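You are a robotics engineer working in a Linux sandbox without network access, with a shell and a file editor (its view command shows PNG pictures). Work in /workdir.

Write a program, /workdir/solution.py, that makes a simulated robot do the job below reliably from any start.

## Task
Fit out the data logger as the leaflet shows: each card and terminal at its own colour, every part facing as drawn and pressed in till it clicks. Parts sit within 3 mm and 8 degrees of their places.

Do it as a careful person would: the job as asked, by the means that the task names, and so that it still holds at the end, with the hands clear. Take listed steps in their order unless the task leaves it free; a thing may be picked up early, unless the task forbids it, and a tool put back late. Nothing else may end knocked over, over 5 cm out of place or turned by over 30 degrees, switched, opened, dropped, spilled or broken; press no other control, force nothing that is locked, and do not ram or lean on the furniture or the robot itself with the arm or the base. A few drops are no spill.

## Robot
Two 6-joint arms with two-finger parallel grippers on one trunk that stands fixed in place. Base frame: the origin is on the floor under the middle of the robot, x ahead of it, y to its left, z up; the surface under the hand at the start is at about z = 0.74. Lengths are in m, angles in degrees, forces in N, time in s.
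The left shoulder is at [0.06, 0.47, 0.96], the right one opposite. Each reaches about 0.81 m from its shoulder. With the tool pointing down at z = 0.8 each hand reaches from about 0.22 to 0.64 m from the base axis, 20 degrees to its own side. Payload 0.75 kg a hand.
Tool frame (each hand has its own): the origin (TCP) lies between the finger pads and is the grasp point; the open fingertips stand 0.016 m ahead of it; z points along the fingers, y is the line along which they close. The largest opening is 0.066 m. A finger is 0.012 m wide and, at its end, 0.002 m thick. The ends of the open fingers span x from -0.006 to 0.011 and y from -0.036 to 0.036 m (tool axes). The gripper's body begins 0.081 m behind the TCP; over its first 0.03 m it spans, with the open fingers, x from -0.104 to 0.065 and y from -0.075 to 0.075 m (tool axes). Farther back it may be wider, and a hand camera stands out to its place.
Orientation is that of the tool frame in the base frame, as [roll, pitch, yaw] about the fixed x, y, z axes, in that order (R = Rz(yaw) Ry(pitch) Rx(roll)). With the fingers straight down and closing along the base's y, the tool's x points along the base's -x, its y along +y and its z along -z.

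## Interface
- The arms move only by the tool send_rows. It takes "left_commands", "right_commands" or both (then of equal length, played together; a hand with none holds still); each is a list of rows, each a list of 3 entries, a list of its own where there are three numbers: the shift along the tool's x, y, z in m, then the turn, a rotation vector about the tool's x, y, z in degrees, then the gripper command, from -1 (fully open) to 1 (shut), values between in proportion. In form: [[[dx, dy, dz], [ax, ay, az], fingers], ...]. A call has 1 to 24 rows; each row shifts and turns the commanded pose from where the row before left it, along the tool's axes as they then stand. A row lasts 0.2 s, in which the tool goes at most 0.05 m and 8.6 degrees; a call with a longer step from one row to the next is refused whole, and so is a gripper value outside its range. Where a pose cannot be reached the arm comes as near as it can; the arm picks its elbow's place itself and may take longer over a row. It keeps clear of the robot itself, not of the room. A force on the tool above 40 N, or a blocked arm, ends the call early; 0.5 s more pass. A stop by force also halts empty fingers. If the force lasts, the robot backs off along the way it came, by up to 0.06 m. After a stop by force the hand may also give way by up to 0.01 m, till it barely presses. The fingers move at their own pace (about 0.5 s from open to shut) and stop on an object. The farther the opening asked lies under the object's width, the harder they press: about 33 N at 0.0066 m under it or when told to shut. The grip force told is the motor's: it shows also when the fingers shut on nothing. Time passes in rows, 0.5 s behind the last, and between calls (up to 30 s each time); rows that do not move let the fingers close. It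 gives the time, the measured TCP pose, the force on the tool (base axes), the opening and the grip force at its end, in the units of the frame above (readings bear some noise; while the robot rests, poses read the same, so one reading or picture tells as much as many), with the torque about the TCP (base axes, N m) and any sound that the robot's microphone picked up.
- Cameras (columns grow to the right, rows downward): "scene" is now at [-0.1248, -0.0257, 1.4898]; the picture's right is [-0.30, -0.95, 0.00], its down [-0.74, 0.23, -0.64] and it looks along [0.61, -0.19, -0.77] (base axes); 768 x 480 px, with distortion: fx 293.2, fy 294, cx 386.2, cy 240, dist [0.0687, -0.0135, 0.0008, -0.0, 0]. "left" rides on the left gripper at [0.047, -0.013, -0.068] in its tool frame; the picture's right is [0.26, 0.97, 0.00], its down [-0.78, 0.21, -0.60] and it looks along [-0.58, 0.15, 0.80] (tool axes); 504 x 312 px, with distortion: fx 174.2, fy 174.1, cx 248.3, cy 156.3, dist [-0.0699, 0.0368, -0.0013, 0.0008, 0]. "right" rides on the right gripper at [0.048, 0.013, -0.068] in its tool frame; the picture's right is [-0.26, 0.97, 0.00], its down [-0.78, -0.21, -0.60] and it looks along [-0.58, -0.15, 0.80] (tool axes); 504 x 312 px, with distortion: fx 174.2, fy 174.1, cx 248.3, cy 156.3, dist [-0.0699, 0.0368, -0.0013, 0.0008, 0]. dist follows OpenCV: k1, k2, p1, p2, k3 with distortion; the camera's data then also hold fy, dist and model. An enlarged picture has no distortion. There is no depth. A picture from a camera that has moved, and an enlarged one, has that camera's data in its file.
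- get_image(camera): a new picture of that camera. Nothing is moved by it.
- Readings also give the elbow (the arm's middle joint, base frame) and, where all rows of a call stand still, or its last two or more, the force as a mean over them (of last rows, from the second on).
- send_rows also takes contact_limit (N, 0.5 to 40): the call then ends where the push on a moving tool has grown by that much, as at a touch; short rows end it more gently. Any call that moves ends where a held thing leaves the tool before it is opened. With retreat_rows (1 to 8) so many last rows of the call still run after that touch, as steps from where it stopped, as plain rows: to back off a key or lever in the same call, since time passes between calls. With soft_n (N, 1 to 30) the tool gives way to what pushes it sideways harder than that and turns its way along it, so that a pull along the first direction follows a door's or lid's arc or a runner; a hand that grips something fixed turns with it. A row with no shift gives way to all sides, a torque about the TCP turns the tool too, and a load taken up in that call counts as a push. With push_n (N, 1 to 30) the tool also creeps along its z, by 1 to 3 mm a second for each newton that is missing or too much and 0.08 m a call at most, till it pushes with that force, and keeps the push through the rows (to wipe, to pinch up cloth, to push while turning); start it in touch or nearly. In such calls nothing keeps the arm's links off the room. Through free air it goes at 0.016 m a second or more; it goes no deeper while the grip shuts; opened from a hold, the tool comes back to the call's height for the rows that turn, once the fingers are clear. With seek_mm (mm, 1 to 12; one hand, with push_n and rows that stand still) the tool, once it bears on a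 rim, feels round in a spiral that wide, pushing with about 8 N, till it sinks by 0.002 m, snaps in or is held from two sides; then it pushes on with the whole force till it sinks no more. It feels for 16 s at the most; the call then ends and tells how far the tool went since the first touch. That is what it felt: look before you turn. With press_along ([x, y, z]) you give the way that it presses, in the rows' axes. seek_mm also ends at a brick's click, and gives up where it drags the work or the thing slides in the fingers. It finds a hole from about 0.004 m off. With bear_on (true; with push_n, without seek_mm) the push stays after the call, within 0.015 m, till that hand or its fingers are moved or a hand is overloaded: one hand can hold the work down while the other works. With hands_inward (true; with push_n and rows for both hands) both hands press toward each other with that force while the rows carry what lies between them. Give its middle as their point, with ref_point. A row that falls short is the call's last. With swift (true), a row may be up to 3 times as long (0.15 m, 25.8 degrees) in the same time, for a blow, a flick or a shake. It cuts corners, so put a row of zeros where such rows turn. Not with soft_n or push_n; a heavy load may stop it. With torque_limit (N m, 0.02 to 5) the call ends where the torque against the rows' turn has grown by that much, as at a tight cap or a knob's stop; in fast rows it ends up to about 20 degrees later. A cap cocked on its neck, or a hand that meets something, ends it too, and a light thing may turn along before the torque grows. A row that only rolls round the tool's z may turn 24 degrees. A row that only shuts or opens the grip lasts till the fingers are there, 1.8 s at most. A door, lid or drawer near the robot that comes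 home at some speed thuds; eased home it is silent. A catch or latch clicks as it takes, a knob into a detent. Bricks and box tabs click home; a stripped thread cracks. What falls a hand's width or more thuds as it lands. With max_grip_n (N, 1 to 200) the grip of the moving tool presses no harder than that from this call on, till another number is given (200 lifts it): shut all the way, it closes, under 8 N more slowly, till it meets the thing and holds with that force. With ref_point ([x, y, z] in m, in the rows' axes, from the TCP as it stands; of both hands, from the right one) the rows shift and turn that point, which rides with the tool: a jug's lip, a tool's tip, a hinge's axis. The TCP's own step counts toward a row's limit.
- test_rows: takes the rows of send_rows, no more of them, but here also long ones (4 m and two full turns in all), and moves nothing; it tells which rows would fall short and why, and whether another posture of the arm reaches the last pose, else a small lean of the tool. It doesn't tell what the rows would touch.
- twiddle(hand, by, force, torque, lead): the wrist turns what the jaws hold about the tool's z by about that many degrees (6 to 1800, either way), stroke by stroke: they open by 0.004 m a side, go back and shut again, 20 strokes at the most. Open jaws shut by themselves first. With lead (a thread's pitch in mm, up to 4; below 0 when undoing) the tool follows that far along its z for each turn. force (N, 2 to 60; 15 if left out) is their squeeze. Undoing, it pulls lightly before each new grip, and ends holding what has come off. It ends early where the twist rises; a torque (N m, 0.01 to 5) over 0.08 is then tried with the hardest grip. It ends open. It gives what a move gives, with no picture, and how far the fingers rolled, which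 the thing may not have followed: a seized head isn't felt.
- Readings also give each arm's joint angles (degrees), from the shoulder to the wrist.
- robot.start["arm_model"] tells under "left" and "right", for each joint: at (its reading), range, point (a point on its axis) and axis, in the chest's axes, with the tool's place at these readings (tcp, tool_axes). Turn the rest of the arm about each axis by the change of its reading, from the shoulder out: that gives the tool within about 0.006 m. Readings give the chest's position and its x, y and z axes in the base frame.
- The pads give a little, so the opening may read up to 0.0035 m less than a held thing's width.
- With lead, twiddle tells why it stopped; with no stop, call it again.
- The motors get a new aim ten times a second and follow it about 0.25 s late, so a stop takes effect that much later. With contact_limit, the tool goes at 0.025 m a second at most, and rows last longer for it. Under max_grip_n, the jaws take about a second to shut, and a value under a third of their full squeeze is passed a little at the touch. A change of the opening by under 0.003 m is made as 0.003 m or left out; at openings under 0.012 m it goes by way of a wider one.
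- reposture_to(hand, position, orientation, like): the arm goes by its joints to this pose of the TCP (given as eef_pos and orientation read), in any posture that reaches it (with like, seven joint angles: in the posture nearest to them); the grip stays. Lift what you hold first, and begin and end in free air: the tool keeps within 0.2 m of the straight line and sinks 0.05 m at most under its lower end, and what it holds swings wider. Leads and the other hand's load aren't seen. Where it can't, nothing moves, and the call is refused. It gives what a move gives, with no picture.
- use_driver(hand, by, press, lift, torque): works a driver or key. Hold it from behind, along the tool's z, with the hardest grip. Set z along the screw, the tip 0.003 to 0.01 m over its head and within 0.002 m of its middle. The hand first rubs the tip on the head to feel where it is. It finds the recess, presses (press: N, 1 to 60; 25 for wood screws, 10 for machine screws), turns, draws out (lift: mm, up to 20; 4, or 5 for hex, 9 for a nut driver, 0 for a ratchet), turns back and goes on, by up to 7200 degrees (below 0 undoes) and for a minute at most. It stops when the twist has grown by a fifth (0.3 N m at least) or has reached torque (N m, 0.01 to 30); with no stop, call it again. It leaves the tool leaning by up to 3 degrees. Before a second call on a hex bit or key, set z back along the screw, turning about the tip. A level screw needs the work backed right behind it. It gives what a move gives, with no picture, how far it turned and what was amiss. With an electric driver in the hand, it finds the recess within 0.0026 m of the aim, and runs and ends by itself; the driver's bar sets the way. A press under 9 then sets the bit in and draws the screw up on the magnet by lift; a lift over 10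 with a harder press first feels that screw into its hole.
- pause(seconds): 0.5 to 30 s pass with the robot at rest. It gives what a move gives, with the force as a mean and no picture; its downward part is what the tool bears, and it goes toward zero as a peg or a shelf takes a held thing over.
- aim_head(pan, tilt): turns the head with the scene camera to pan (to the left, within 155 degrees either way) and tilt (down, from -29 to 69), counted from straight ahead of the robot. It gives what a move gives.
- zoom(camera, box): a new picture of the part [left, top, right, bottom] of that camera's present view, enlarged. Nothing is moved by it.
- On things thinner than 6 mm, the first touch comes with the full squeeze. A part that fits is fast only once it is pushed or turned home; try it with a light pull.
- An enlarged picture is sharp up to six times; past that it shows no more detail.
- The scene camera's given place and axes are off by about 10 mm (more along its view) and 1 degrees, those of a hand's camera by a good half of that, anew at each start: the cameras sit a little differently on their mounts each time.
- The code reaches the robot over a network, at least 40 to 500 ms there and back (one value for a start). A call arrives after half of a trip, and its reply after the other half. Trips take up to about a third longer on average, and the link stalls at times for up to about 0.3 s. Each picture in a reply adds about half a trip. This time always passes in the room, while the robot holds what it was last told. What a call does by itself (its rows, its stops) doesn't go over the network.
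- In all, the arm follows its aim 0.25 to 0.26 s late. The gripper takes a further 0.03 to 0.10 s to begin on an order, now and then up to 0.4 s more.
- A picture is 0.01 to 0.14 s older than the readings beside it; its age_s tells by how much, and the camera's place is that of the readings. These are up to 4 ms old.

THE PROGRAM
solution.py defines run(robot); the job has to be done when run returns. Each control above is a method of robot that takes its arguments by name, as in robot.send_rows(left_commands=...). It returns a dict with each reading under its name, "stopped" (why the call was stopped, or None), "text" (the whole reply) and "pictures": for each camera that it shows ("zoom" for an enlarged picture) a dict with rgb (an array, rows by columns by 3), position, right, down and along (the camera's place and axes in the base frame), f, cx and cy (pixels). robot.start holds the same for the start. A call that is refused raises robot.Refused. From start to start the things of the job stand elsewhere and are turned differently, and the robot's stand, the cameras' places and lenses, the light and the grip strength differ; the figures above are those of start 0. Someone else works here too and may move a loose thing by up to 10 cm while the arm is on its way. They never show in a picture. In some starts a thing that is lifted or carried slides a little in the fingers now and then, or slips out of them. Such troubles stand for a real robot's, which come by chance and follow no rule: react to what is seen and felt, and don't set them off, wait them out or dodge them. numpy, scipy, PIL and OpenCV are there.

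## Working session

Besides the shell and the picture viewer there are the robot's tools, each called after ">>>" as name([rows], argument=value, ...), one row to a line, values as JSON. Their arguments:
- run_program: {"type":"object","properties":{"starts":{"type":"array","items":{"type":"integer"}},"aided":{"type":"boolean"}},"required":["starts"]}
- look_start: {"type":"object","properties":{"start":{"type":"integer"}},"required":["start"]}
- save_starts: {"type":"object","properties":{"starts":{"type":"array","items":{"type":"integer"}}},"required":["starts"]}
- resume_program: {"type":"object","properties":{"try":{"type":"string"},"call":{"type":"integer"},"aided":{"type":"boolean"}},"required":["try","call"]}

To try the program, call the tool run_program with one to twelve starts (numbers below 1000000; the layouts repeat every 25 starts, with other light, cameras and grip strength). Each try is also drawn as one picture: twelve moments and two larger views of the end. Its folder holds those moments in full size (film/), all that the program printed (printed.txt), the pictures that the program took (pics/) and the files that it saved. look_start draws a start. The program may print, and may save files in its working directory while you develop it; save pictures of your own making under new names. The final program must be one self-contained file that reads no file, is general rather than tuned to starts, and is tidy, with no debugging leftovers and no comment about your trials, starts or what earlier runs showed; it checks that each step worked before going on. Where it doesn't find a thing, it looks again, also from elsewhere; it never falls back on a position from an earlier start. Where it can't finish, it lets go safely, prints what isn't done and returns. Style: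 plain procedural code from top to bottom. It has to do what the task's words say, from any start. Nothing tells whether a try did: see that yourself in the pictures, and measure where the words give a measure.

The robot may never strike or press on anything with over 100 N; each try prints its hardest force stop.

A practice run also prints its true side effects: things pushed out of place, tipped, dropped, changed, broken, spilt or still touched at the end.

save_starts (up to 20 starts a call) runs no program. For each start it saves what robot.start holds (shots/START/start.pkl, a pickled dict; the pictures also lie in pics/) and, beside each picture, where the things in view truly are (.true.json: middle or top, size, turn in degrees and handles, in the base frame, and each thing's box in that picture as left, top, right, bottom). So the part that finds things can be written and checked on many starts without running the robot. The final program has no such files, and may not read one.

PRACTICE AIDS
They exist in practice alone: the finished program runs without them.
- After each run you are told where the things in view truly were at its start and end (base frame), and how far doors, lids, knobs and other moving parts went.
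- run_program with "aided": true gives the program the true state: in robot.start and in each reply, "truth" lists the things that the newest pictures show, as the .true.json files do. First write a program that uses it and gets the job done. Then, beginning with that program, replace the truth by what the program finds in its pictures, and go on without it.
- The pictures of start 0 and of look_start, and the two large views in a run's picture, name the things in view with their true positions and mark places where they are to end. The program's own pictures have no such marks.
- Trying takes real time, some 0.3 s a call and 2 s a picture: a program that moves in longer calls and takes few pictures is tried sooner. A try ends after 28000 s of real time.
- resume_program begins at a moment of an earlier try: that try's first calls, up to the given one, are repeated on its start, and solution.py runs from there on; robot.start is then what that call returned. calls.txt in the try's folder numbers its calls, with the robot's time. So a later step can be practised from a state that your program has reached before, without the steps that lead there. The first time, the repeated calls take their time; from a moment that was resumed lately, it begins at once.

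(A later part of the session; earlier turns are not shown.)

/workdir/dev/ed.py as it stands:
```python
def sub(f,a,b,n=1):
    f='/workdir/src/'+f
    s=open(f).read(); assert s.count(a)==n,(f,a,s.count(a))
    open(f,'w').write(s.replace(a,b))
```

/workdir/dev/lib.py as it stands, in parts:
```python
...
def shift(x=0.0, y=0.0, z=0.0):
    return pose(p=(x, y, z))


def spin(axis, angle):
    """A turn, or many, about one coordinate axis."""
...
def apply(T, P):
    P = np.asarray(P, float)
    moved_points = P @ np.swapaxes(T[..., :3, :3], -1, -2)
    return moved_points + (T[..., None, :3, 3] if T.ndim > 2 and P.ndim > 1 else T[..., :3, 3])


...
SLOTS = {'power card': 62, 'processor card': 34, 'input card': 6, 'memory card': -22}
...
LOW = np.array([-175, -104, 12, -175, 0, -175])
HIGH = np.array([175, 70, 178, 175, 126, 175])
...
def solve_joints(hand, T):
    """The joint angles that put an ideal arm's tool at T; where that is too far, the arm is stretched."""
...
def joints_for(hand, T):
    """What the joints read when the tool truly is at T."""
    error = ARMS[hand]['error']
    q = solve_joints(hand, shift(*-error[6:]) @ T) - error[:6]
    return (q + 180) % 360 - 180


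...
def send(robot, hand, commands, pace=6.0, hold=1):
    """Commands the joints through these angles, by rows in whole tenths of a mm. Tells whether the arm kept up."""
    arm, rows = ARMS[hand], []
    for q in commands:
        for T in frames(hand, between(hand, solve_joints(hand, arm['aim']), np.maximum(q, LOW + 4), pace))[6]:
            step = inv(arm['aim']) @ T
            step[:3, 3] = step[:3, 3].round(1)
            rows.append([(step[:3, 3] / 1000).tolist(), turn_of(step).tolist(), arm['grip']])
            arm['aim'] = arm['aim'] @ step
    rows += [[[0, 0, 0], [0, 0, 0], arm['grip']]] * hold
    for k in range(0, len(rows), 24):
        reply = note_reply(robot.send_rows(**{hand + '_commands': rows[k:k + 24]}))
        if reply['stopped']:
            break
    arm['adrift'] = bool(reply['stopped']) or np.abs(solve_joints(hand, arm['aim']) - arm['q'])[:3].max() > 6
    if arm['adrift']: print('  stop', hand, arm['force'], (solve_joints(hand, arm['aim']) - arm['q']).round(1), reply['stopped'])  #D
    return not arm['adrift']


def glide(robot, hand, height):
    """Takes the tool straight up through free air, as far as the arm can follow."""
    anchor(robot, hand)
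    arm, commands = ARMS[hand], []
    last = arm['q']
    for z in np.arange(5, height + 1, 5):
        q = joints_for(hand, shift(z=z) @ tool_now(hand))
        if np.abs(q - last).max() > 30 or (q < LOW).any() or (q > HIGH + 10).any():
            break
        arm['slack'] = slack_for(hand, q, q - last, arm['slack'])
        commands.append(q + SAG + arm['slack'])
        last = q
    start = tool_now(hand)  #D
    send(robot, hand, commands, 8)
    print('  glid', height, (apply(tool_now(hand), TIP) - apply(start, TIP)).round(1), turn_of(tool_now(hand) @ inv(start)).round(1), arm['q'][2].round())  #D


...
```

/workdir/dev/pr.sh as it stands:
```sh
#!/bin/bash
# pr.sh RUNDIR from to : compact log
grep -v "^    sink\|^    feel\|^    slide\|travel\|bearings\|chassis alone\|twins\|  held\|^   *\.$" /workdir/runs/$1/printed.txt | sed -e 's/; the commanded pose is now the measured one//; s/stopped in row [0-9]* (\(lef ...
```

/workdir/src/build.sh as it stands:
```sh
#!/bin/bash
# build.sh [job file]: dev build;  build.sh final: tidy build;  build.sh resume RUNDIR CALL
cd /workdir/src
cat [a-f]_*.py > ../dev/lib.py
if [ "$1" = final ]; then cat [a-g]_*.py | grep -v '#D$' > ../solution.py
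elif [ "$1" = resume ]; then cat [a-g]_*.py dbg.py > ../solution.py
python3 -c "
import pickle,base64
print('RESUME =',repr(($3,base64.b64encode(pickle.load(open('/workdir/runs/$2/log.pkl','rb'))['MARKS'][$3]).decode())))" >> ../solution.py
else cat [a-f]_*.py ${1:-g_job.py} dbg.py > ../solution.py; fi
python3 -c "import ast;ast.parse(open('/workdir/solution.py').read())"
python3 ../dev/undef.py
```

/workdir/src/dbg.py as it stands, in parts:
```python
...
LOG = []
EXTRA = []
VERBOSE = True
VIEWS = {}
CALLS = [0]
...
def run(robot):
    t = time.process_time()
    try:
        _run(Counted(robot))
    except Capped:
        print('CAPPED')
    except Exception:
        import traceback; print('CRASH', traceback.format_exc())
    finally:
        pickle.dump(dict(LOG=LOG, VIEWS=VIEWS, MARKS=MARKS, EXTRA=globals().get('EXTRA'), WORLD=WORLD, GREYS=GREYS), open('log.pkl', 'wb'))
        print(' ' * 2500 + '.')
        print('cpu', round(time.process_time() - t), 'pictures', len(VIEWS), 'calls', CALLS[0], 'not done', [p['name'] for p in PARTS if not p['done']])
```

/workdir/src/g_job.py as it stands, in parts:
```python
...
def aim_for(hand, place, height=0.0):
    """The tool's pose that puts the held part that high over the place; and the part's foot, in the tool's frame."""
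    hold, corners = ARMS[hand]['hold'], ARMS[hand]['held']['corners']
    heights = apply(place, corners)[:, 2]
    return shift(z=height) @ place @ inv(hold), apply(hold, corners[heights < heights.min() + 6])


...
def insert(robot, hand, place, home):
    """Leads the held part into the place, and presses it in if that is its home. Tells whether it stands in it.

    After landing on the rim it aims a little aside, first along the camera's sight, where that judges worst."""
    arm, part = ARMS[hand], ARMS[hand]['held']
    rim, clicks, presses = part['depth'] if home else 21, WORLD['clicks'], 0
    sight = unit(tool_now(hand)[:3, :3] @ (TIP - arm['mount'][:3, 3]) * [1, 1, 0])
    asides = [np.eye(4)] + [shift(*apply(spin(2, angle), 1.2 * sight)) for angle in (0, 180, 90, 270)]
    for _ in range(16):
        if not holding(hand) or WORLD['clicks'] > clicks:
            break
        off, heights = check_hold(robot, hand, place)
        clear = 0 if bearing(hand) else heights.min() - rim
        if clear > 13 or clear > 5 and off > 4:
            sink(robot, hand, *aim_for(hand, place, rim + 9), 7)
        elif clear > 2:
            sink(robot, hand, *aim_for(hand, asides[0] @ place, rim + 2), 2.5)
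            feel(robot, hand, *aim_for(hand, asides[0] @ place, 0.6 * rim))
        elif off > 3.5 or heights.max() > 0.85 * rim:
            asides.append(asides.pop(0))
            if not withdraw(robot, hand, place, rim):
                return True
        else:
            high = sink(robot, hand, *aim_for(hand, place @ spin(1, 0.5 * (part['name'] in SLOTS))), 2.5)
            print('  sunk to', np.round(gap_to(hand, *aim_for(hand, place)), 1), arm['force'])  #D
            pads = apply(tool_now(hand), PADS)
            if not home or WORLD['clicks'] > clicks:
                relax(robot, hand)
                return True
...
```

```bash
cd /workdir/src; PYTHONPATH=../dev python3 - <<'E'
from ed import sub
sub('d_arms.py',"or (q < LOW).any() or (q > HIGH + 10).any():","or (q < LOW + 6).any() or (q > HIGH + 10).any():")
sub('d_arms.py',"""    arm['adrift'] = bool(reply['stopped']) or np.abs(solve_joints""","""    JOINTS.append((hand, sys._getframe(1).f_code.co_name, sys._getframe(2).f_code.co_name, CALLS[0], len(rows), solve_joints(hand, arm['aim']), arm['q'], arm['force'], arm['held'] is not None))  #D
    arm['adrift'] = bool(reply['stopped']) or np.abs(solve_joints""")
sub('dbg.py',"EXTRA = []\n","EXTRA = []\nJOINTS = []\n")
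sub('dbg.py',"dict(LOG=LOG,","dict(JOINTS=JOINTS, LOG=LOG,")
sub('g_job.py','''    After landing on the rim it aims a little aside, first along the camera's sight, where that judges worst."""
''','''    After landing on the rim it aims a little aside, first along the camera's sight, where that judges worst. A card
    is aimed a little to its handle's side, since a push on its far corner would swing it in the fingers."""
''')
sub('g_job.py','''    asides = [np.eye(4)] + [shift(*apply(spin(2, angle), 1.2 * sight)) for angle in (0, 180, 90, 270)]
''','''    asides = np.r_[[np.zeros(3)], apply(spin(2, [0, 180, 90, 270]), 1.2 * sight)]
    if part['name'] in SLOTS:
        asides = asides / 2 - 0.7 * place[:3, 0]
''')
sub('g_job.py','''        if clear > 13 or clear > 5 and off > 4:
''','''        if clear > 0 and joints_for(hand, aim_for(hand, place, rim)[0])[2] < 29:
            break
        if clear > 13 or clear > 5 and off > 4:
''')
sub('g_job.py','''asides[0] @ place, rim + 2''','''shift(*asides[0]) @ place, rim + 2''')
sub('g_job.py','''asides[0] @ place, 0.6''','''shift(*asides[0]) @ place, 0.6''')
sub('g_job.py','''        elif off > 3.5 or heights.max() > 0.85 * rim:
            asides.append(asides.pop(0))
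''','''        elif off > 3.5 + rim / 12 or heights.max() > 0.85 * rim:
            asides = np.roll(asides, -1, 0)
''')
E
./build.sh; cd ../dev; python3 -c "
from lib import *
print(np.r_[[np.zeros(3)], apply(spin(2, [0, 180, 90, 270]), np.array([1.2,0,0]))].round(2))"; mkdir -p ../old/src_029; cp ../src/*.py ../src/build.sh ../old/src_029/
```

```text
unused globals ['make_card', 'make_terminal']
[[ 0.   0.   0. ]
 [ 1.2  0.   0. ]
 [-1.2  0.   0. ]
 [ 0.   1.2  0. ]
 [-0.  -1.2  0. ]]
```

>>> run_program(starts=[12,13,14,15,16,17,18])

```text
start 12: the program ran to its end; ended at 1482 s after 1139 calls; force stops 0; side effects: none; picture: runs/029_start12/film.png
truly, at the start (base frame, m): power card middle [0.543, 0.187, 0.785], turned -90.0 degrees; processor card middle [0.543, 0.267, 0.785], turned -90.0 degrees; input card middle [0.543, 0.147, 0.785], turned -90.0 degrees; memory card middle [0.543, 0.227, 0.785], turned -90.0 degrees; card retainer middle [0.64, -0.238, 0.753], turned 116.0 degrees; radio module middle [0.556, -0.224, 0.76], turned 97.0 degrees; two way terminal middle [0.409, -0.213, 0.751], turned -137.0 degrees; three way terminal middle [0.42, -0.108, 0.754], turned 105.0 degrees; four way terminal middle [0.505, -0.266, 0.754], turned 59.0 degrees; logger chassis middle [0.543, 0.005, 0.793], turned -90.0 degrees; logger assembly jig middle [0.535, 0.005, 0.755], turned -90.0 degrees; red work t-shirt middle [0.527, -0.462, 0.784], its own corners (two of the hem, then the upper outer ends) [[0.433, -0.47, 0.743], [0.537, -0.444, 0.742], [0.446, -0.587, 0.752], [0.459, -0.403, 0.741]], the middle of its top edge [0.636, -0.494, 0.744], 12% lying open
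truly, at the end (base frame, m): power card middle [0.564, 0.065, 0.808], turned -90.0 degrees; processor card middle [0.564, 0.037, 0.807], turned -90.0 degrees; input card middle [0.564, 0.009, 0.807], turned -90.0 degrees; memory card middle [0.564, -0.019, 0.807], turned -90.0 degrees; card retainer middle [0.588, 0.024, 0.836], turned -90.0 degrees; radio module middle [0.572, -0.072, 0.795], turned -90.0 degrees; two way terminal middle [0.494, 0.066, 0.782], turned -91.0 degrees; three way terminal middle [0.494, 0.022, 0.782], turned -90.0 degrees; four way terminal middle [0.494, -0.03, 0.782], turned -90.0 degrees; red work t-shirt middle [0.527, -0.462, 0.784], its own corners (two of the hem, then the upper outer ends) [[0.433, -0.47, 0.743], [0.537, -0.444, 0.742], [0.446, -0.587, 0.752], [0.459, -0.403, 0.741]], the middle of its top edge [0.636, -0.494, 0.744], 12% lying open
                                                                                                                                                                                                                                                                                                                                                                                                                                                                                                                                                                                                                                                                                                                                                                                                                                                                                                                                                                                                                                                                                                                                                                                                                                                                                                                                                                                                                                                                                                                                                      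                                                                                                                                                                                                                                                                                                                                                                                                                                                                                                                                                                                                                                                                                                                                                                                                                                                                                                                                                                                                .
cpu 134 pictures 202 calls 1139 not done []

start 13: the program ran to its end; ended at 3267 s after 1927 calls; force stops 0; side effects: none; picture: runs/029_start13/film.png
truly, at the start (base frame, m): power card middle [0.543, 0.137, 0.785], turned -90.0 degrees; processor card middle [0.543, 0.217, 0.785], turned -90.0 degrees; input card middle [0.543, 0.097, 0.785], turned -90.0 degrees; memory card middle [0.543, 0.177, 0.785], turned -90.0 degrees; card retainer middle [0.605, -0.329, 0.753], turned 145.0 degrees; radio module middle [0.532, -0.254, 0.76], turned 96.0 degrees; two way terminal middle [0.454, -0.301, 0.754], turned 88.0 degrees; three way terminal middle [0.345, -0.167, 0.746], turned 143.0 degrees; four way terminal middle [0.415, -0.354, 0.75], turned 176.0 degrees; red work t-shirt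 middle [0.527, -0.512, 0.784], its own corners (two of the hem, then the upper outer ends) [[0.433, -0.52, 0.743], [0.537, -0.494, 0.742], [0.446, -0.637, 0.752], [0.459, -0.453, 0.741]], the middle of its top edge [0.636, -0.544, 0.744], 12% lying open; yellow bench cloth middle [0.738, 0.645, 0.764], its own corners [[0.802, 0.673, 0.742], [0.807, 0.585, 0.761], [0.679, 0.571, 0.754], [0.803, 0.756, 0.741]], 17% lying open; logger chassis middle [0.543, -0.045, 0.793], turned -90.0 degrees; logger assembly jig middle [0.535, -0.045, 0.755], turned -90.0 degrees
truly, at the end (base frame, m): power card middle [0.564, 0.011, 0.808], turned -91.0 degrees; processor card middle [0.544, 0.172, 0.785], turned -90.0 degrees; input card middle [0.564, -0.044, 0.807], turned -90.0 degrees; memory card middle [0.536, -0.011, 0.802], turned -90.0 degrees; card retainer middle [0.605, -0.334, 0.753], turned 144.0 degrees; radio module middle [0.533, -0.259, 0.76], turned 96.0 degrees; two way terminal middle [0.454, -0.306, 0.754], turned 88.0 degrees; three way terminal middle [0.345, -0.167, 0.746], turned 143.0 degrees; four way terminal middle [0.415, -0.361, 0.746], turned 176.0 degrees; red work t-shirt middle [0.527, -0.512, 0.784], its own corners (two of the hem, then the upper outer ends) [[0.433, -0.52, 0.743], [0.537, -0.494, 0.742], [0.446, -0.637, 0.752], [0.459, -0.453, 0.741]], the middle of its top edge [0.636, -0.544, 0.744], 12% lying open
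                                                                                                                                                                                                                                                                                                                                                                                                                                                                                                                                                                                                                                                                                                                                                                                                                                                                                                                                                                                                                                                                                                                                                                                                                                                                                                                                                                                                                                                                                                                                                                                                                                                                                                                                                                                                                                                                                                                                                                                                                                                                                                                                                                                                                                                                                                                                                                                                                       .
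cpu 703 pictures 518 calls 1927 not done ['memory card', 'processor card', 'card retainer', 'radio module', 'two way terminal', 'three way terminal', 'four way terminal']

start 14: the program ran to its end; ended at 1353 s after 1130 calls; force stops 0; side effects: none; picture: runs/029_start14/film.png
truly, at the start (base frame, m): power card middle [0.543, 0.187, 0.785], turned -90.0 degrees; processor card middle [0.543, 0.267, 0.785], turned -90.0 degrees; input card middle [0.543, 0.147, 0.785], turned -90.0 degrees; memory card middle [0.543, 0.227, 0.785], turned -90.0 degrees; card retainer middle [0.547, -0.223, 0.753], turned -153.0 degrees; radio module middle [0.671, -0.089, 0.752], turned 4.0 degrees; two way terminal middle [0.429, -0.125, 0.754], turned -54.0 degrees; three way terminal middle [0.406, -0.069, 0.751], turned 36.0 degrees; four way terminal middle [0.35, -0.166, 0.746], turned 71.0 degrees; logger chassis middle [0.543, 0.005, 0.793], turned -90.0 degrees; logger assembly jig middle [0.535, 0.005, 0.755], turned -90.0 degrees
truly, at the end (base frame, m): power card middle [0.565, 0.065, 0.807], turned -90.0 degrees; processor card middle [0.565, 0.037, 0.807], turned -90.0 degrees; input card middle [0.565, 0.009, 0.807], turned -90.0 degrees; memory card middle [0.565, -0.019, 0.807], turned -90.0 degrees; card retainer middle [0.589, 0.024, 0.836], turned 90.0 degrees; radio module middle [0.573, -0.072, 0.795], turned -90.0 degrees; two way terminal middle [0.495, 0.066, 0.782], turned -90.0 degrees; three way terminal middle [0.495, 0.022, 0.782], turned -90.0 degrees; four way terminal middle [0.495, -0.03, 0.782], turned -91.0 degrees; red work t-shirt middle [0.527, -0.462, 0.784], its own corners (two of the hem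, then the upper outer ends) [[0.433, -0.47, 0.743], [0.537, -0.444, 0.742], [0.446, -0.587, 0.752], [0.459, -0.403, 0.741]], the middle of its top edge [0.636, -0.494, 0.744], 12% lying open
                                                                                                                                                                                                                                                                                                                                                                                                                                                                                                                                                                                                                                                                                                                                                                                                                                                                                                                                                                                                                                                                                                                                                                                                                                                                                                                                                                                                                                                                                                                                                                                                                                                                                                                                                                                                                                                                                                                                                                                                                                                                                                                                                                                                                                                                                                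                                                                                                                                                                                                                                                      .
cpu 134 pictures 201 calls 1130 not done []

start 15: the program ran to its end; ended at 1317 s after 1058 calls; force stops 0; side effects: none; picture: runs/029_start15/film.png
truly, at the start (base frame, m): power card middle [0.543, 0.187, 0.785], turned -90.0 degrees; processor card middle [0.543, 0.267, 0.785], turned -90.0 degrees; input card middle [0.543, 0.147, 0.785], turned -90.0 degrees; memory card middle [0.543, 0.227, 0.785], turned -90.0 degrees; card retainer middle [0.583, -0.233, 0.753], turned -35.0 degrees; radio module middle [0.553, -0.122, 0.76], turned -109.0 degrees; two way terminal middle [0.397, -0.227, 0.747], turned -32.0 degrees; three way terminal middle [0.354, -0.033, 0.746], turned 132.0 degrees; four way terminal middle [0.478, -0.274, 0.754], turned 8.0 degrees; logger chassis middle [0.543, 0.005, 0.793], turned -90.0 degrees; logger assembly jig middle [0.535, 0.005, 0.755], turned -90.0 degrees; red work t-shirt middle [0.527, -0.462, 0.784], its own corners (two of the hem, then the upper outer ends) [[0.433, -0.47, 0.743], [0.537, -0.444, 0.742], [0.446, -0.587, 0.752], [0.459, -0.403, 0.741]], the middle of its top edge [0.636, -0.494, 0.744], 12% lying open
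truly, at the end (base frame, m): power card middle [0.564, 0.066, 0.807], turned -90.0 degrees; processor card middle [0.565, 0.037, 0.808], turned -90.0 degrees; input card middle [0.565, 0.009, 0.808], turned -90.0 degrees; memory card middle [0.565, -0.019, 0.808], turned -90.0 degrees; card retainer middle [0.589, 0.024, 0.836], turned 90.0 degrees; radio module middle [0.573, -0.072, 0.795], turned -90.0 degrees; two way terminal middle [0.495, 0.066, 0.782], turned -90.0 degrees; three way terminal middle [0.495, 0.022, 0.782], turned -90.0 degrees; four way terminal middle [0.495, -0.03, 0.782], turned -90.0 degrees; red work t-shirt middle [0.527, -0.462, 0.784], its own corners (two of the hem, then the upper outer ends) [[0.433, -0.47, 0.743], [0.537, -0.444, 0.742], [0.446, -0.587, 0.752], [0.459, -0.403, 0.741]], the middle of its top edge [0.636, -0.494, 0.744], 12% lying open
                                                                                                                                                                                                                                                                                                                                                                                                                                                                                                                                                                                                                                                                                                                                                                                                                                                                                                                                                                                                                                                                                                                                                                                                                                                                                                                                                                                                                                                                                                                                                       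                                                                                                                                                                                                                                                                                                                                                                                                                                                                                                                                                                                                                                                                                                                                                                                                                                                                                                                                                                                               .
cpu 127 pictures 193 calls 1058 not done []

start 16: the program ran to its end; ended at 1177 s after 1002 calls; force stops 0; side effects: none; picture: runs/029_start16/film.png
truly, at the start (base frame, m): power card middle [0.543, 0.187, 0.785], turned -90.0 degrees; processor card middle [0.543, 0.267, 0.785], turned -90.0 degrees; input card middle [0.543, 0.147, 0.785], turned -90.0 degrees; memory card middle [0.543, 0.227, 0.785], turned -90.0 degrees; card retainer middle [0.598, -0.219, 0.753], turned 170.0 degrees; radio module middle [0.643, -0.09, 0.76], turned 172.0 degrees; two way terminal middle [0.398, -0.13, 0.746], turned 34.0 degrees; three way terminal middle [0.356, -0.028, 0.746], turned -76.0 degrees; four way terminal middle [0.272, -0.182, 0.746], turned 123.0 degrees; logger chassis middle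 [0.543, 0.005, 0.793], turned -90.0 degrees; logger assembly jig middle [0.535, 0.005, 0.755], turned -90.0 degrees; red work t-shirt middle [0.527, -0.462, 0.784], its own corners (two of the hem, then the upper outer ends) [[0.433, -0.47, 0.743], [0.537, -0.444, 0.742], [0.446, -0.587, 0.752], [0.459, -0.403, 0.741]], the middle of its top edge [0.636, -0.494, 0.744], 12% lying open
truly, at the end (base frame, m): power card middle [0.564, 0.066, 0.808], turned -90.0 degrees; processor card middle [0.564, 0.037, 0.807], turned -90.0 degrees; input card middle [0.564, 0.01, 0.807], turned -90.0 degrees; memory card middle [0.564, -0.018, 0.807], turned -90.0 degrees; card retainer middle [0.588, 0.024, 0.836], turned -90.0 degrees; radio module middle [0.572, -0.072, 0.795], turned -90.0 degrees; two way terminal middle [0.494, 0.066, 0.782], turned -90.0 degrees; three way terminal middle [0.494, 0.022, 0.782], turned -90.0 degrees; four way terminal middle [0.494, -0.03, 0.782], turned -90.0 degrees; red work t-shirt middle [0.527, -0.462, 0.784], its own corners (two of the hem, then the upper outer ends) [[0.433, -0.47, 0.743], [0.537, -0.444, 0.742], [0.446, -0.587, 0.752], [0.459, -0.403, 0.741]], the middle of its top edge [0.636, -0.494, 0.744], 12% lying open
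                                                                                                                                                                                                                                                                                                                                                                                                                                                                                                                                                                                                                                                                                                                                                                                                                                                                                                                                                                                                                                                                                                                                                                                                                                                                                                                                                                                                                                                                                                                                                                                                                                                                                                                                                                                                                                                                                                                                                                                                                                                                                                                                                                                                                                                                                                                                                                                                                                                                                                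                                                      .
cpu 130 pictures 173 calls 1002 not done []

start 17: the program ran to its end; ended at 1477 s after 1266 calls; force stops 0; side effects: none; picture: runs/029_start17/film.png
truly, at the start (base frame, m): power card middle [0.543, 0.187, 0.785], turned -90.0 degrees; processor card middle [0.543, 0.267, 0.785], turned -90.0 degrees; input card middle [0.543, 0.147, 0.785], turned -90.0 degrees; memory card middle [0.543, 0.227, 0.785], turned -90.0 degrees; card retainer middle [0.538, -0.301, 0.752], turned 150.0 degrees; radio module middle [0.585, -0.21, 0.76], turned 139.0 degrees; two way terminal middle [0.314, -0.09, 0.746], turned 26.0 degrees; three way terminal middle [0.376, -0.047, 0.746], turned -109.0 degrees; four way terminal middle [0.43, -0.236, 0.754], turned -14.0 degrees; logger chassis middle [0.543, 0.005, 0.793], turned -90.0 degrees; logger assembly jig middle [0.535, 0.005, 0.755], turned -90.0 degrees
truly, at the end (base frame, m): power card middle [0.564, 0.066, 0.807], turned -91.0 degrees; processor card middle [0.565, 0.037, 0.807], turned -90.0 degrees; input card middle [0.564, 0.009, 0.807], turned -90.0 degrees; memory card middle [0.565, -0.019, 0.807], turned -90.0 degrees; card retainer middle [0.589, 0.024, 0.836], turned -90.0 degrees; radio module middle [0.573, -0.072, 0.795], turned -89.0 degrees; two way terminal middle [0.495, 0.066, 0.782], turned -90.0 degrees; three way terminal middle [0.495, 0.022, 0.782], turned -89.0 degrees; four way terminal middle [0.495, -0.03, 0.782], turned -90.0 degrees; red work t-shirt middle [0.527, -0.462, 0.784], its own corners (two of the hem, then the upper outer ends) [[0.433, -0.47, 0.743], [0.537, -0.444, 0.742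], [0.446, -0.587, 0.752], [0.459, -0.403, 0.741]], the middle of its top edge [0.636, -0.494, 0.744], 12% lying open
                                                                                                                                                                                                                                                                                                                                                                                                                                                                                                                                                                                                                                                                                                                                                                                                                                                                                                                                                                                                                                                                                                                                                                                                                                                                                                                                                                                                                                                                                                                                                                                                                                                                                                                                                                                                                                                                                                                                                                                                                                                                                                                                                                                                                                                                                                                                                                          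                                                                                                                                                                            .
cpu 148 pictures 262 calls 1266 not done []

start 18: the program ran to its end; ended at 1356 s after 975 calls; force stops 0; side effects: none; picture: runs/029_start18/film.png
truly, at the start (base frame, m): power card middle [0.543, 0.187, 0.785], turned -90.0 degrees; processor card middle [0.543, 0.267, 0.785], turned -90.0 degrees; input card middle [0.543, 0.147, 0.785], turned -90.0 degrees; memory card middle [0.543, 0.227, 0.785], turned -90.0 degrees; card retainer middle [0.597, -0.291, 0.753], turned 168.0 degrees; radio module middle [0.608, -0.15, 0.76], turned 42.0 degrees; two way terminal middle [0.454, -0.221, 0.754], turned -4.0 degrees; three way terminal middle [0.369, -0.151, 0.746], turned 92.0 degrees; four way terminal middle [0.432, -0.269, 0.754], turned 116.0 degrees; red work t-shirt middle [0.527, -0.462, 0.784], its own corners (two of the hem, then the upper outer ends) [[0.434, -0.47, 0.743], [0.537, -0.444, 0.742], [0.446, -0.587, 0.752], [0.459, -0.403, 0.741]], the middle of its top edge [0.636, -0.493, 0.744], 12% lying open; logger chassis middle [0.543, 0.005, 0.793], turned -90.0 degrees; logger assembly jig middle [0.535, 0.005, 0.755], turned -90.0 degrees; yellow bench cloth middle [0.737, 0.695, 0.764], its own corners [[0.802, 0.723, 0.742], [0.807, 0.635, 0.761], [0.679, 0.621, 0.754], [0.803, 0.806, 0.741]], 17% lying open
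truly, at the end (base frame, m): power card middle [0.565, 0.067, 0.807], turned -90.0 degrees; processor card middle [0.565, 0.038, 0.807], turned -90.0 degrees; input card middle [0.565, 0.011, 0.807], turned -90.0 degrees; memory card middle [0.565, -0.018, 0.807], turned -90.0 degrees; card retainer middle [0.589, 0.025, 0.836], turned -90.0 degrees; radio module middle [0.573, -0.071, 0.795], turned -89.0 degrees; two way terminal middle [0.495, 0.067, 0.782], turned -90.0 degrees; three way terminal middle [0.495, 0.023, 0.782], turned -90.0 degrees; four way terminal middle [0.495, -0.029, 0.782], turned -91.0 degrees; red work t-shirt middle [0.527, -0.462, 0.784], its own corners (two of the hem, then the upper outer ends) [[0.434, -0.47, 0.743], [0.537, -0.444, 0.742], [0.446, -0.587, 0.752], [0.459, -0.403, 0.741]], the middle of its top edge [0.636, -0.493, 0.744], 12% lying open
                                                                                                                                                                                                                                                                                                                                                                                                                                                                                                                                                                                                                                                                                                                                                                                                                                                                                                                                                                                                                                                                                                                                                                                                                                                                                                                                                                                                                                                                                                                                                     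                                                                                                                                                                                                                                                                                                                                                                                                                                                                                                                                                                                                                                                                                                                                                                                                                                                                                                                                                                                                  .
cpu 118 pictures 168 calls 975 not done []
```

```bash
cd /workdir; python3 dev/st.py 29 2>/dev/null | grep -v "looks [13] ups 0"
```

```text
029_start12
   card reta home                   l [0 -54 5] [0.01 -0.74 -0.67] up0.74        looks 16 ups 5 calls 203 
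   card reta                                                                     looks 0 ups 0 calls 23 tip SNAP
   radio mod home                   r [0 0 12] [-0.02 0.81 -0.59] up-0.6         looks 0 ups 0 calls 11 
029_start13
   memory ca [548 -11 776]          l [-8 0 62] [0.81 -0. -0.59] up0.81          looks 6 ups 1 calls 114 
   memory ca home                                                                looks 0 ups 0 calls 26 
   memory ca home                   r [-8 0 62] [0.41 -0. -0.91] up-0.76         looks 0 ups 0 calls 88 
   memory ca                                                                     looks 0 ups 0 calls 82 
   input car [548 -11 776]          l [-8 0 62] [0.81 -0. -0.59] up0.81          looks 8 ups 0 calls 147 
   input car home                   r [-1 0 62] [0.74 -0. -0.67] up0.7           looks 0 ups 0 calls 26 WIDTH
   input car home                   r [-1 0 62] [0.59 -0. -0.81] up-0.55         looks 5 ups 0 calls 91 SNAP
   processor home                   l [-18 0 62] [0.81 -0. -0.59] up0.81         looks 19 ups 5 calls 251 
   processor home                   l [-18 0 62] [0.81 -0. -0.59] up0.81         looks 19 ups 0 calls 158 jig
   processor home                   l [-18 0 62] [0.81 -0. -0.59] up0.81         looks 19 ups 0 calls 130 
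   power car home                   l [-1 0 62] [0.74 -0. -0.67] up0.74          looks 14 ups 5 calls 226 SNAP
   memory ca home                                                                looks 0 ups 0 calls 8 
   memory ca home                                                                looks 0 ups 0 calls 54 
   processor home                                                                looks 0 ups 0 calls 2 
   processor home                                                                looks 0 ups 0 calls 17 
029_start14
   power car home                   l [-18 0 62] [0.74 -0.01 -0.67] up0.74       looks 6 ups 1 calls 116 SNAP
   card reta home                   l [0 -54 5] [-0.01 -0.67 -0.74] up0.67       looks 10 ups 3 calls 109 
   card reta home                   l [0 -54 5] [-0.01 -0.67 -0.74] up-0.67      looks 8 ups 2 calls 127 SNAP
029_start15
   card reta home                   l [0 -40 5] [-0.01 -0.74 -0.67] up0.74       looks 9 ups 2 calls 123 SNAP
   two way t home                   l [0 0 14] [-0.01 -0.74 -0.67] up-0.67       looks 9 ups 2 calls 103 SNAP
029_start16
   power car home                   l [-1 0 62] [0.5 0. -0.87] up-0.5            looks 4 ups 0 calls 90 SNAP
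   card reta home                   r [0 -54 5] [-0. 0.74 -0.67] up0.74          looks 5 ups 1 calls 88 ref ref SNAP
   two way t home                   l [0 0 14] [0.31 0. -0.95] up-0.32           looks 0 ups 0 calls 9 
029_start17
   power car home                   l [-18 0 62] [0.67 0.01 -0.74] up0.67        looks 4 ups 0 calls 88 SNAP
   card reta home                   l [0 54 5] [0.01 -0.74 -0.67] up0.74         looks 10 ups 3 calls 112 
   card reta                                                                     looks 0 ups 0 calls 25 tip SNAP
   two way t                                                                     looks 0 ups 0 calls 8 
   two way t                                                                     looks 0 ups 0 calls 8 
   two way t                                                                     looks 0 ups 0 calls 15 
   two way t                                                                     looks 0 ups 0 calls 15 
   two way t                                                                     looks 0 ups 0 calls 15 
   two way t                                                                     looks 0 ups 0 calls 15 
   two way t                                                                     looks 0 ups 0 calls 15 
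   two way t                                                                     looks 0 ups 0 calls 15 
   two way t                                                                     looks 0 ups 0 calls 15 
   two way t                                                                     looks 0 ups 0 calls 15 
   three way home                   l [0 0 14] [0.5 0.01 -0.87] up-0.5           looks 9 ups 2 calls 135 SNAP
029_start18
   processor home                   l [-18 0 62] [0.67 -0. -0.74] up0.67         looks 9 ups 2 calls 158 SNAP
   power car home                   l [-1 0 62] [0.5 -0. -0.87] up-0.51          looks 4 ups 0 calls 85 SNAP
   card reta                                                                     looks 0 ups 0 calls 23 tip SNAP
```

View /workdir/runs/029_start13/film.png

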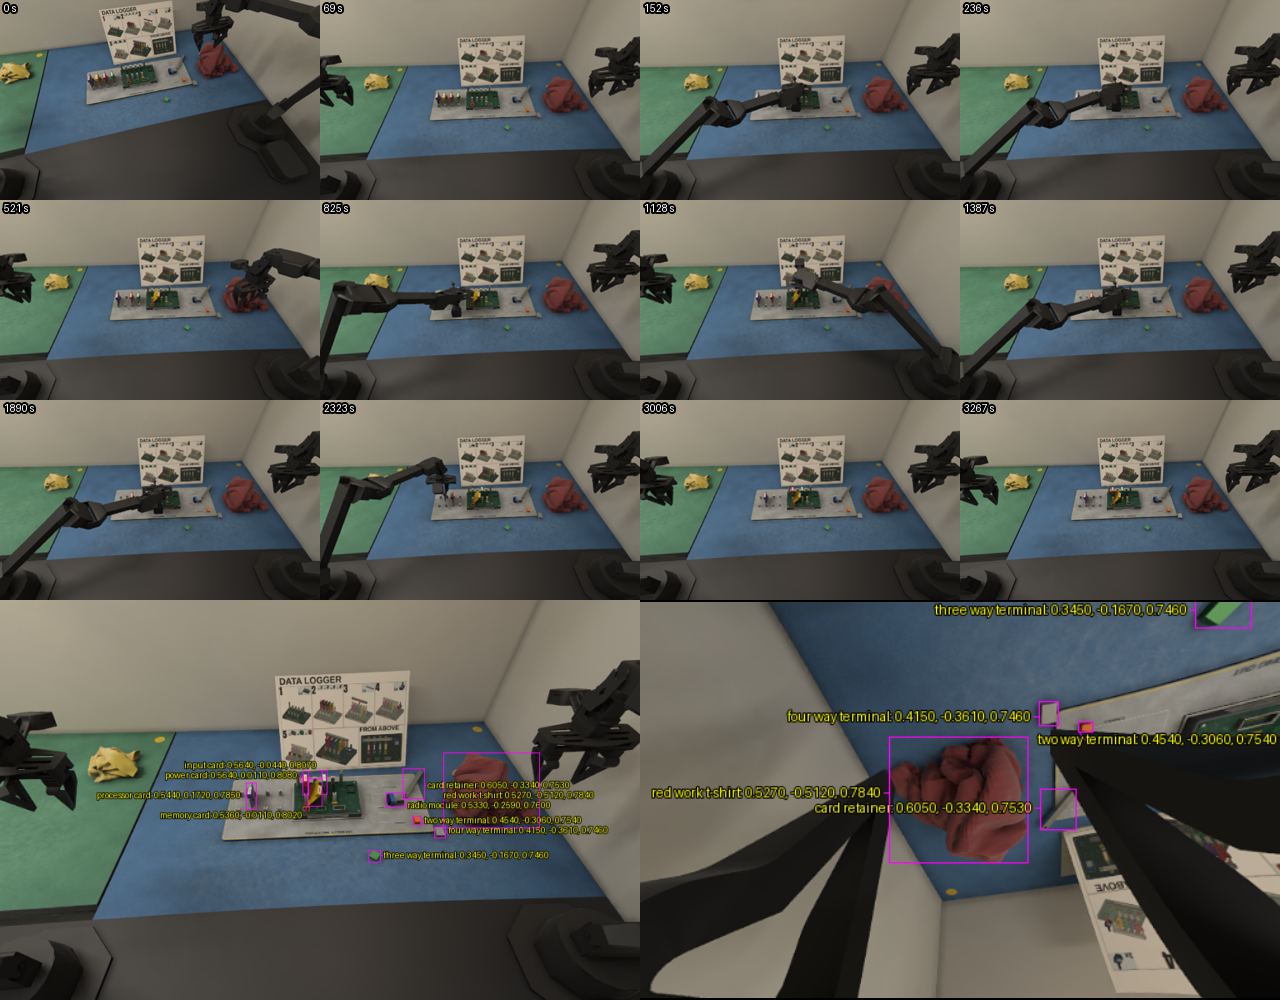

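```bash
cd /workdir; ls; ls runs | tail -20; wc -l src/*.py; dev/pr.sh 029_start13 | head -150
```

```text
dev
old
pics
runs
shots
solution.py
src
start0
v
027_start3
027_start4
027_start5
027_start6
027_start8
028_start0
028_start1
028_start10
028_start11
028_start2
028_start5
028_start7
028_start9
029_start12
029_start13
029_start14
029_start15
029_start16
029_start17
029_start18
   153 src/a_shapes.py
   135 src/b_things.py
   199 src/c_vision.py
   290 src/d_arms.py
    68 src/dbg.py
   179 src/e_see.py
   222 src/e_seek.py
   212 src/f_plan.py
   312 src/g_job.py
    18 src/t0.py
    59 src/t1.py
    55 src/t2.py
    40 src/t3.py
    51 src/t4.py
  1993 total
 mount left [2.5 1.2 -1.8 -0.3 -0.2 -0.6] 0.74
 mount right [3.3 4.7 -3.4 -0.3 0.2 0.2] 0.9
 [0] [1] chassis [527.4 -47.7 768.6] [-0.3 0.1 -0.3] 0.6
 [2] scores memory card [0.68]
 found memory card 0.68 [525.9 177.2 795.5] [0. -0. -0.] True inf
 scores two way terminal [0.69 0.41 0.68 0.4 0.4]
 found two way terminal 0.7 [437.3 -300.8 754.3] [125. -2. 127.] False 5.8
 scores power card [0.71 0.71]
 found power card 0.71 [524.4 136.7 796.8] [0. 0. -0.] True inf
 scores three way terminal [0.66 0.49 0.74]
 found three way terminal 0.75 [329.5 -166.2 746.4] [41. -83. 41.] False 0.0
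 scores input card [0.69 0.69]
 found input card 0.69 [524.5 96.8 796.4] [-0. 0. -0.] True inf
 scores radio module [0.68 0.46 0.34 0.28 0.29]
 found radio module 0.68 [515.8 -242.2 760.3] [-2. 126. -126.] False inf
 scores processor card [0.76]
 found processor card 0.76 [525.8 217.1 795.9] [0. -0. -0.] True inf
 scores card retainer [0.72 0.37 0.46]
 found card retainer 0.72 [588.1 -329.5 753.6] [1. -0. -126.] False inf
 scores four way terminal [0.51 0.3 0.2 0.11 0.3 0.04 0.24 0.05 0.29 0.06 0.04 0.67 0.08]
 found four way terminal 0.67 [398.7 -354.3 750.1] [-53. -50. -83.] False 29.5
== memory card
-- call 34 cpu 54
 [97] [98] scores memory card [0.68]
 found memory card 0.68 [526.5 177.3 795.] [0. -0. -0.] True inf
 plan memory card 12.1 1.5 (0, 0) [548. -11. 776.]
 left tips [-8. 0. 62.] closing [0. -1. 0.] along [0.81 -0. -0.59] [0.81 -0. -0.59] x up 0.81
 [101] seen [-2.2 -0.3 3.2 -0. 0.8 0.2] [0.67] 0.72
 at grip [0. 0. 0.1] [0.2 0.1 -0.3]
 gripped 13.0 of 14
 slid 28.4 of 27.7 effort 0 [3.5 -3.1 -3.4] [0.4 -0.2]
 glid 15 [-0.6 -0.1 16.] [-0.1 0. -0.1] 102.0
 misfit [4.1 48.2] [-4.4 -2.4 1.8]
 misfit [0.6 27.7] [-0.6 -0.3 -0.3]
 misfit [1.9 17.] [0.2 -3.3 0.2]
 slid 10.3 of 7.3 effort 0 [7.8 -9.9 -3.6] [0.5 -1.2]
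 glid 10 [-0.5 -0. 9.] [0.2 0.2 -0.2] 39.0
 misfit [2.7 35.] [-0.4 -3.2 0.2]
 misfit [0.6 28.7] [-0.1 -0.7 0.]
 misfit [1.3 15.9] [0.1 0.7 0.8]
 sunk to [1.6 15.9] [0.6 -1.4 6.8]
 glid 35 [-0.7 -0. 35.6] [-0.3 -0. 0.] 34.0
-- call 148 cpu 63
 [139] [140] scores memory card [0.1]
 scores memory card [0.1 0.1]
 scores memory card [0.11 0.15 0.06 0.22 0.15 0.3 0.27 0.27 0.27 0. 0.09 0.2 0.21 0.29]
 scores memory card [0.17 0.22 0.2 0.31 0.38 0.26 0.22 0.2 0.27 0.31 0.19 0.16 0.08 0.17]
 [206] scores memory card [0.08 0.11 0.25 0.12 0.11 0.09 0.18 0.04 0.23 0.11 0.06 0.2 0.24 0.2]
 scores memory card [0.29 0.41 0.31 0.14 0.23 0.3 0.29 0.23 0.19 0.11 0.15 0.22 0.1 0.18]
 found memory card 0.41 [536.4 9.9 792.9] [-129. -42. 54.] False inf
 plan memory card inf inf (0, 0) home
-- call 174 cpu 136
 [264] [265] scores memory card [0.16]
 scores memory card [0.09 0.09]
 scores memory card [0.11 0.11 0.27 0.16 0.3 0.23 0.25 0.2 0. 0.29 0.27 0.1 0.29 0.1]
 scores memory card [0.35 0.18 0.23 0.16 0.24 0.26 0.26 0.21 0.37 0.16 0.22 0.22 0.23 0.27]
 [331] scores memory card [0.12 0.17 0.1 0.13 0.12 0.14 0.21 0.19 0.18 0.15 0.18 0.27 0.08 0.26]
 scores memory card [0.19 0.32 0.33 0.24 0.18 0.23 0.29 0.26 0.24 0.21 0.07 0.17 0.16 0.19]
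 [390] scores memory card [0.12 0.13 0.12 0.17 0.13 0.22 0.1 0.1 0.3 0.1 0.21 0.09 0.2 0.09]
 scores memory card [0.23 0.31 0.27 0.27 0.19 0.2 0.19 0.05 0.33 0.25 0.21 0.1 0.32 0.17]
 [451] scores memory card [0.22 0.08 0.07 0.07]
 scores memory card [0.09 0.08 0.07 0.08 0.13 0.05 0.04 0.28 0.06 0.38 0.06 0.09]
 [486] scores memory card [0.09 0.26 0.07 0.24 0.11 0.09 0.19 0.16 0.08 0.21 0.08 0.11 0.1 0.05]
 scores memory card [0.06 0.19 0.07 0.06 0.11 0.21 0.12 0.06 0.13 0.16 0.42 0.07 0.11 0.04]
 found memory card 0.42 [517. -3.1 817.3] [17. -25. 12.] False inf
 plan memory card 6.7 3.6 (0, 0) home
 right tips [-8. 0. 62.] closing [0. 1. 0.] along [0.71 0.35 -0.6] [0.41 -0. -0.91] x up -0.76
 [545] seen [-2.8 -1.3 -4.4 -0.2 -1.2 0.5] [0.26] 0.26
-- call 262 cpu 263
 [546] [547] scores memory card [0.39]
 scores memory card [0.09 0.1]
 scores memory card [0.19 0.11 0.18 0.16 0. 0.29 0.23 0.23 0.19 0.18 0. 0.29 0.19 0.19]
 scores memory card [0.33 0.3 0.29 0.31 0.23 0.26 0.28 0.4 0.23 0.21 0.23 0.22 0.28 0.2]
 [613] scores memory card [0.07 0.28 0.12 0.18 0.27 0.04 0. 0.08 0.24 0.19 0.02 0. 0.12 0.06]
 scores memory card [0.32 0.29 0.21 0. 0.36 0.35 0.37 0.13 0.33 0.4 0.25 0.14 0.16 0.]
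 [672] scores memory card [0.19 0.09 0.22 0.14 0.17 0.15 0.28 0.08 0.14 0.13 0.28 0.26 0.08 0.14]
 scores memory card [0.25 0.17 0.37 0.23 0.29 0.09 0.33 0.08 0.13 0.23 0.1 0.1 0.4 0.25]
 [732] scores memory card [0.23 0.16 0.24 0.18 0.12 0.21 0.2 0.25 0.1 0.17 0. 0.18 0.13 0.1]
 scores memory card [0.12 0.18 0.32 0.08 0.08 0.09 0.06 0.08 0.08 0.07 0.22 0. 0.14 0.33]
== input card
-- call 344 cpu 386
 [790] [791] scores input card [0.7]
 found input card 0.7 [524. 96.8 796.9] [-0. 0. -0.] True inf
 plan input card 12.2 1.4 (0, 0) [548. -11. 776.]
 left tips [-8. 0. 62.] closing [0. -1. 0.] along [0.81 -0.01 -0.59] [0.81 -0. -0.59] x up 0.81
 [794] seen [0.6 0.1 0.8 0.2 -0.1 0.1] [0.63] 0.67
 at grip [0.2 -0.2 0.4] [-0. 0.3 0.4]
 gripped 13.0 of 14
 slid 27.0 of 27.7 effort 0 [4.8 -5.2 -4.4] [1.2 -1.]
 glid 15 [-0.1 -1.4 17.3] [-0.4 -0.1 -0.2] 85.0
 misfit [1.4 50.] [-0.3 0.3 0.2]
 misfit [4.4 28.5] [1.8 -0. -0.7]
 glid 10 [-0.7 -0.2 7.4] [-0. 0.5 -0.2] 44.0
 misfit [5.5 32.8] [1.2 -0.3 -0.3]
 misfit [2.2 28.6] [0.7 0. 0.2]
 misfit [5.3 27.2] [-1.8 0.3 -0.7]
 glid 10 [-0.4 -0.1 8.5] [0. 0.2 0.] 43.0
 misfit [4.5 34.7] [-4.2 1.3 2.2]
 misfit [0.7 27.6] [0.3 0.4 0.2]
 misfit [3.9 13.7] [1.1 0.1 0.3]
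 sunk to [3.5 13.4] [-2.3 11.9 7.4]
 glid 35 [-1.2 0.3 33.7] [-0.2 0.1 -0.2] 43.0
-- call 491 cpu 398
 [843] [844] scores input card [0.11]
 scores input card [0.6 0.61]
 found input card 0.61 [546.5 -4.1 815.8] [17. 0. -2.] False inf
 plan input card 2.4 1.0 (0, 0) home
 right tips [-1. 0. 62.] closing [0. -1. 0.] along [0.74 0.17 -0.65] [0.74 -0. -0.67] x up 0.7
 [851] seen [-0.9 0.5 1. -0.3 -0.3 0.1] [0.85] 0.8
 at grip [1.1 -0. 10.3] [-0.9 0.7 -1.]
 width 26.9
 glid 40 [-0.4 0.2 38.3] [-0.2 0.3 0.] 58.0
-- call 517 cpu 400
 [852] [853] scores input card [0.66]
 found input card 0.66 [546.3 -4.2 816.] [17. 0. -2.] False inf
 plan input card 3.7 1.3 (0, 0) home
 right tips [-1. 0. 62.] closing [0. 1. 0.] along [0.59 0.21 -0.78] [0.59 -0. -0.81] x up -0.55
 [856] seen [-0.7 1.5 0.6 0.1 0.3 0.1] [0.71] 0.7
 at grip [0.5 -1.1 -0.3] [-1. 1. -0.3]
 gripped 13.0 of 14
 glid 30 [-1.1 -0.3 27.2] [-0. 0.4 -0.1] 50.0
 misfit [25. 57.8] [3.5 -0.3 -0.8]
 misfit [24.6 57.8] [5.3 1.3 -0.3]
 glid 10 [-1.4 0. 6.2] [-0.3 0.2 -0.] 36.0
 misfit [25. 64.7] [1.1 1.7 1.6]
 misfit [1.3 28.7] [-1.9 0.9 -0.2]
 misfit [0.6 15.1] [-2.1 1.1 -0.4]
 sunk to [0.6 6.9] [-5.1 -3.3 7.9]
 heard snap
 slid -9.8 of -15.2 effort 17.2 [1.6 3.9 20.3] [-1.1 -0.1]
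 glid 35 [-0.4 -0.5 33.8] [0.1 0.1 -0.4] 32.0
== processor card
-- call 608 cpu 406
 [877] [878] scores processor card [0.75]
 found processor card 0.75 [526.1 216. 795.6] [-0. -0. -0.] True inf
 plan processor card 6.6 2.0 (0, 0) home
 left tips [-18. 0. 62.] closing [0. -1. 0.] along [0.81 -0.01 -0.59] [0.81 -0. -0.59] x up 0.81
 [881] seen [-1.1 1.1 2.1 0. 0.2 0.2] [0.67] 0.72
 at grip [0.2 0. -1.] [0.6 0.5 0.4]
 gripped 13.0 of 14
 slid 29.0 of 27.7 effort 0 [4.2 -2.8 -4.4] [1. -1.]
 glid 15 [-0.3 -1.1 16.9] [-0.4 0. -0.1] 110.0
 misfit [2.6 49.3] [-2.3 2.1 1.]
 misfit [4.8 30.2] [0.1 -0.7 1.2]
 misfit [4.7 30.1] [0.1 -0.8 1.3]
 misfit [5.9 29.3] [-1.6 -2. 2.1]
 misfit [0.8 25.3] [0.8 0.2 0.5]
 slid 5.4 of 2.6 effort 0 [2.9 -5. -3.7] [0.2 -0.2]
 glid 10 [-0.8 -0. 11.5] [-0.4 0.2 0.2] 45.0
 misfit [1.2 42.2] [0.3 0.4 0.8]
```

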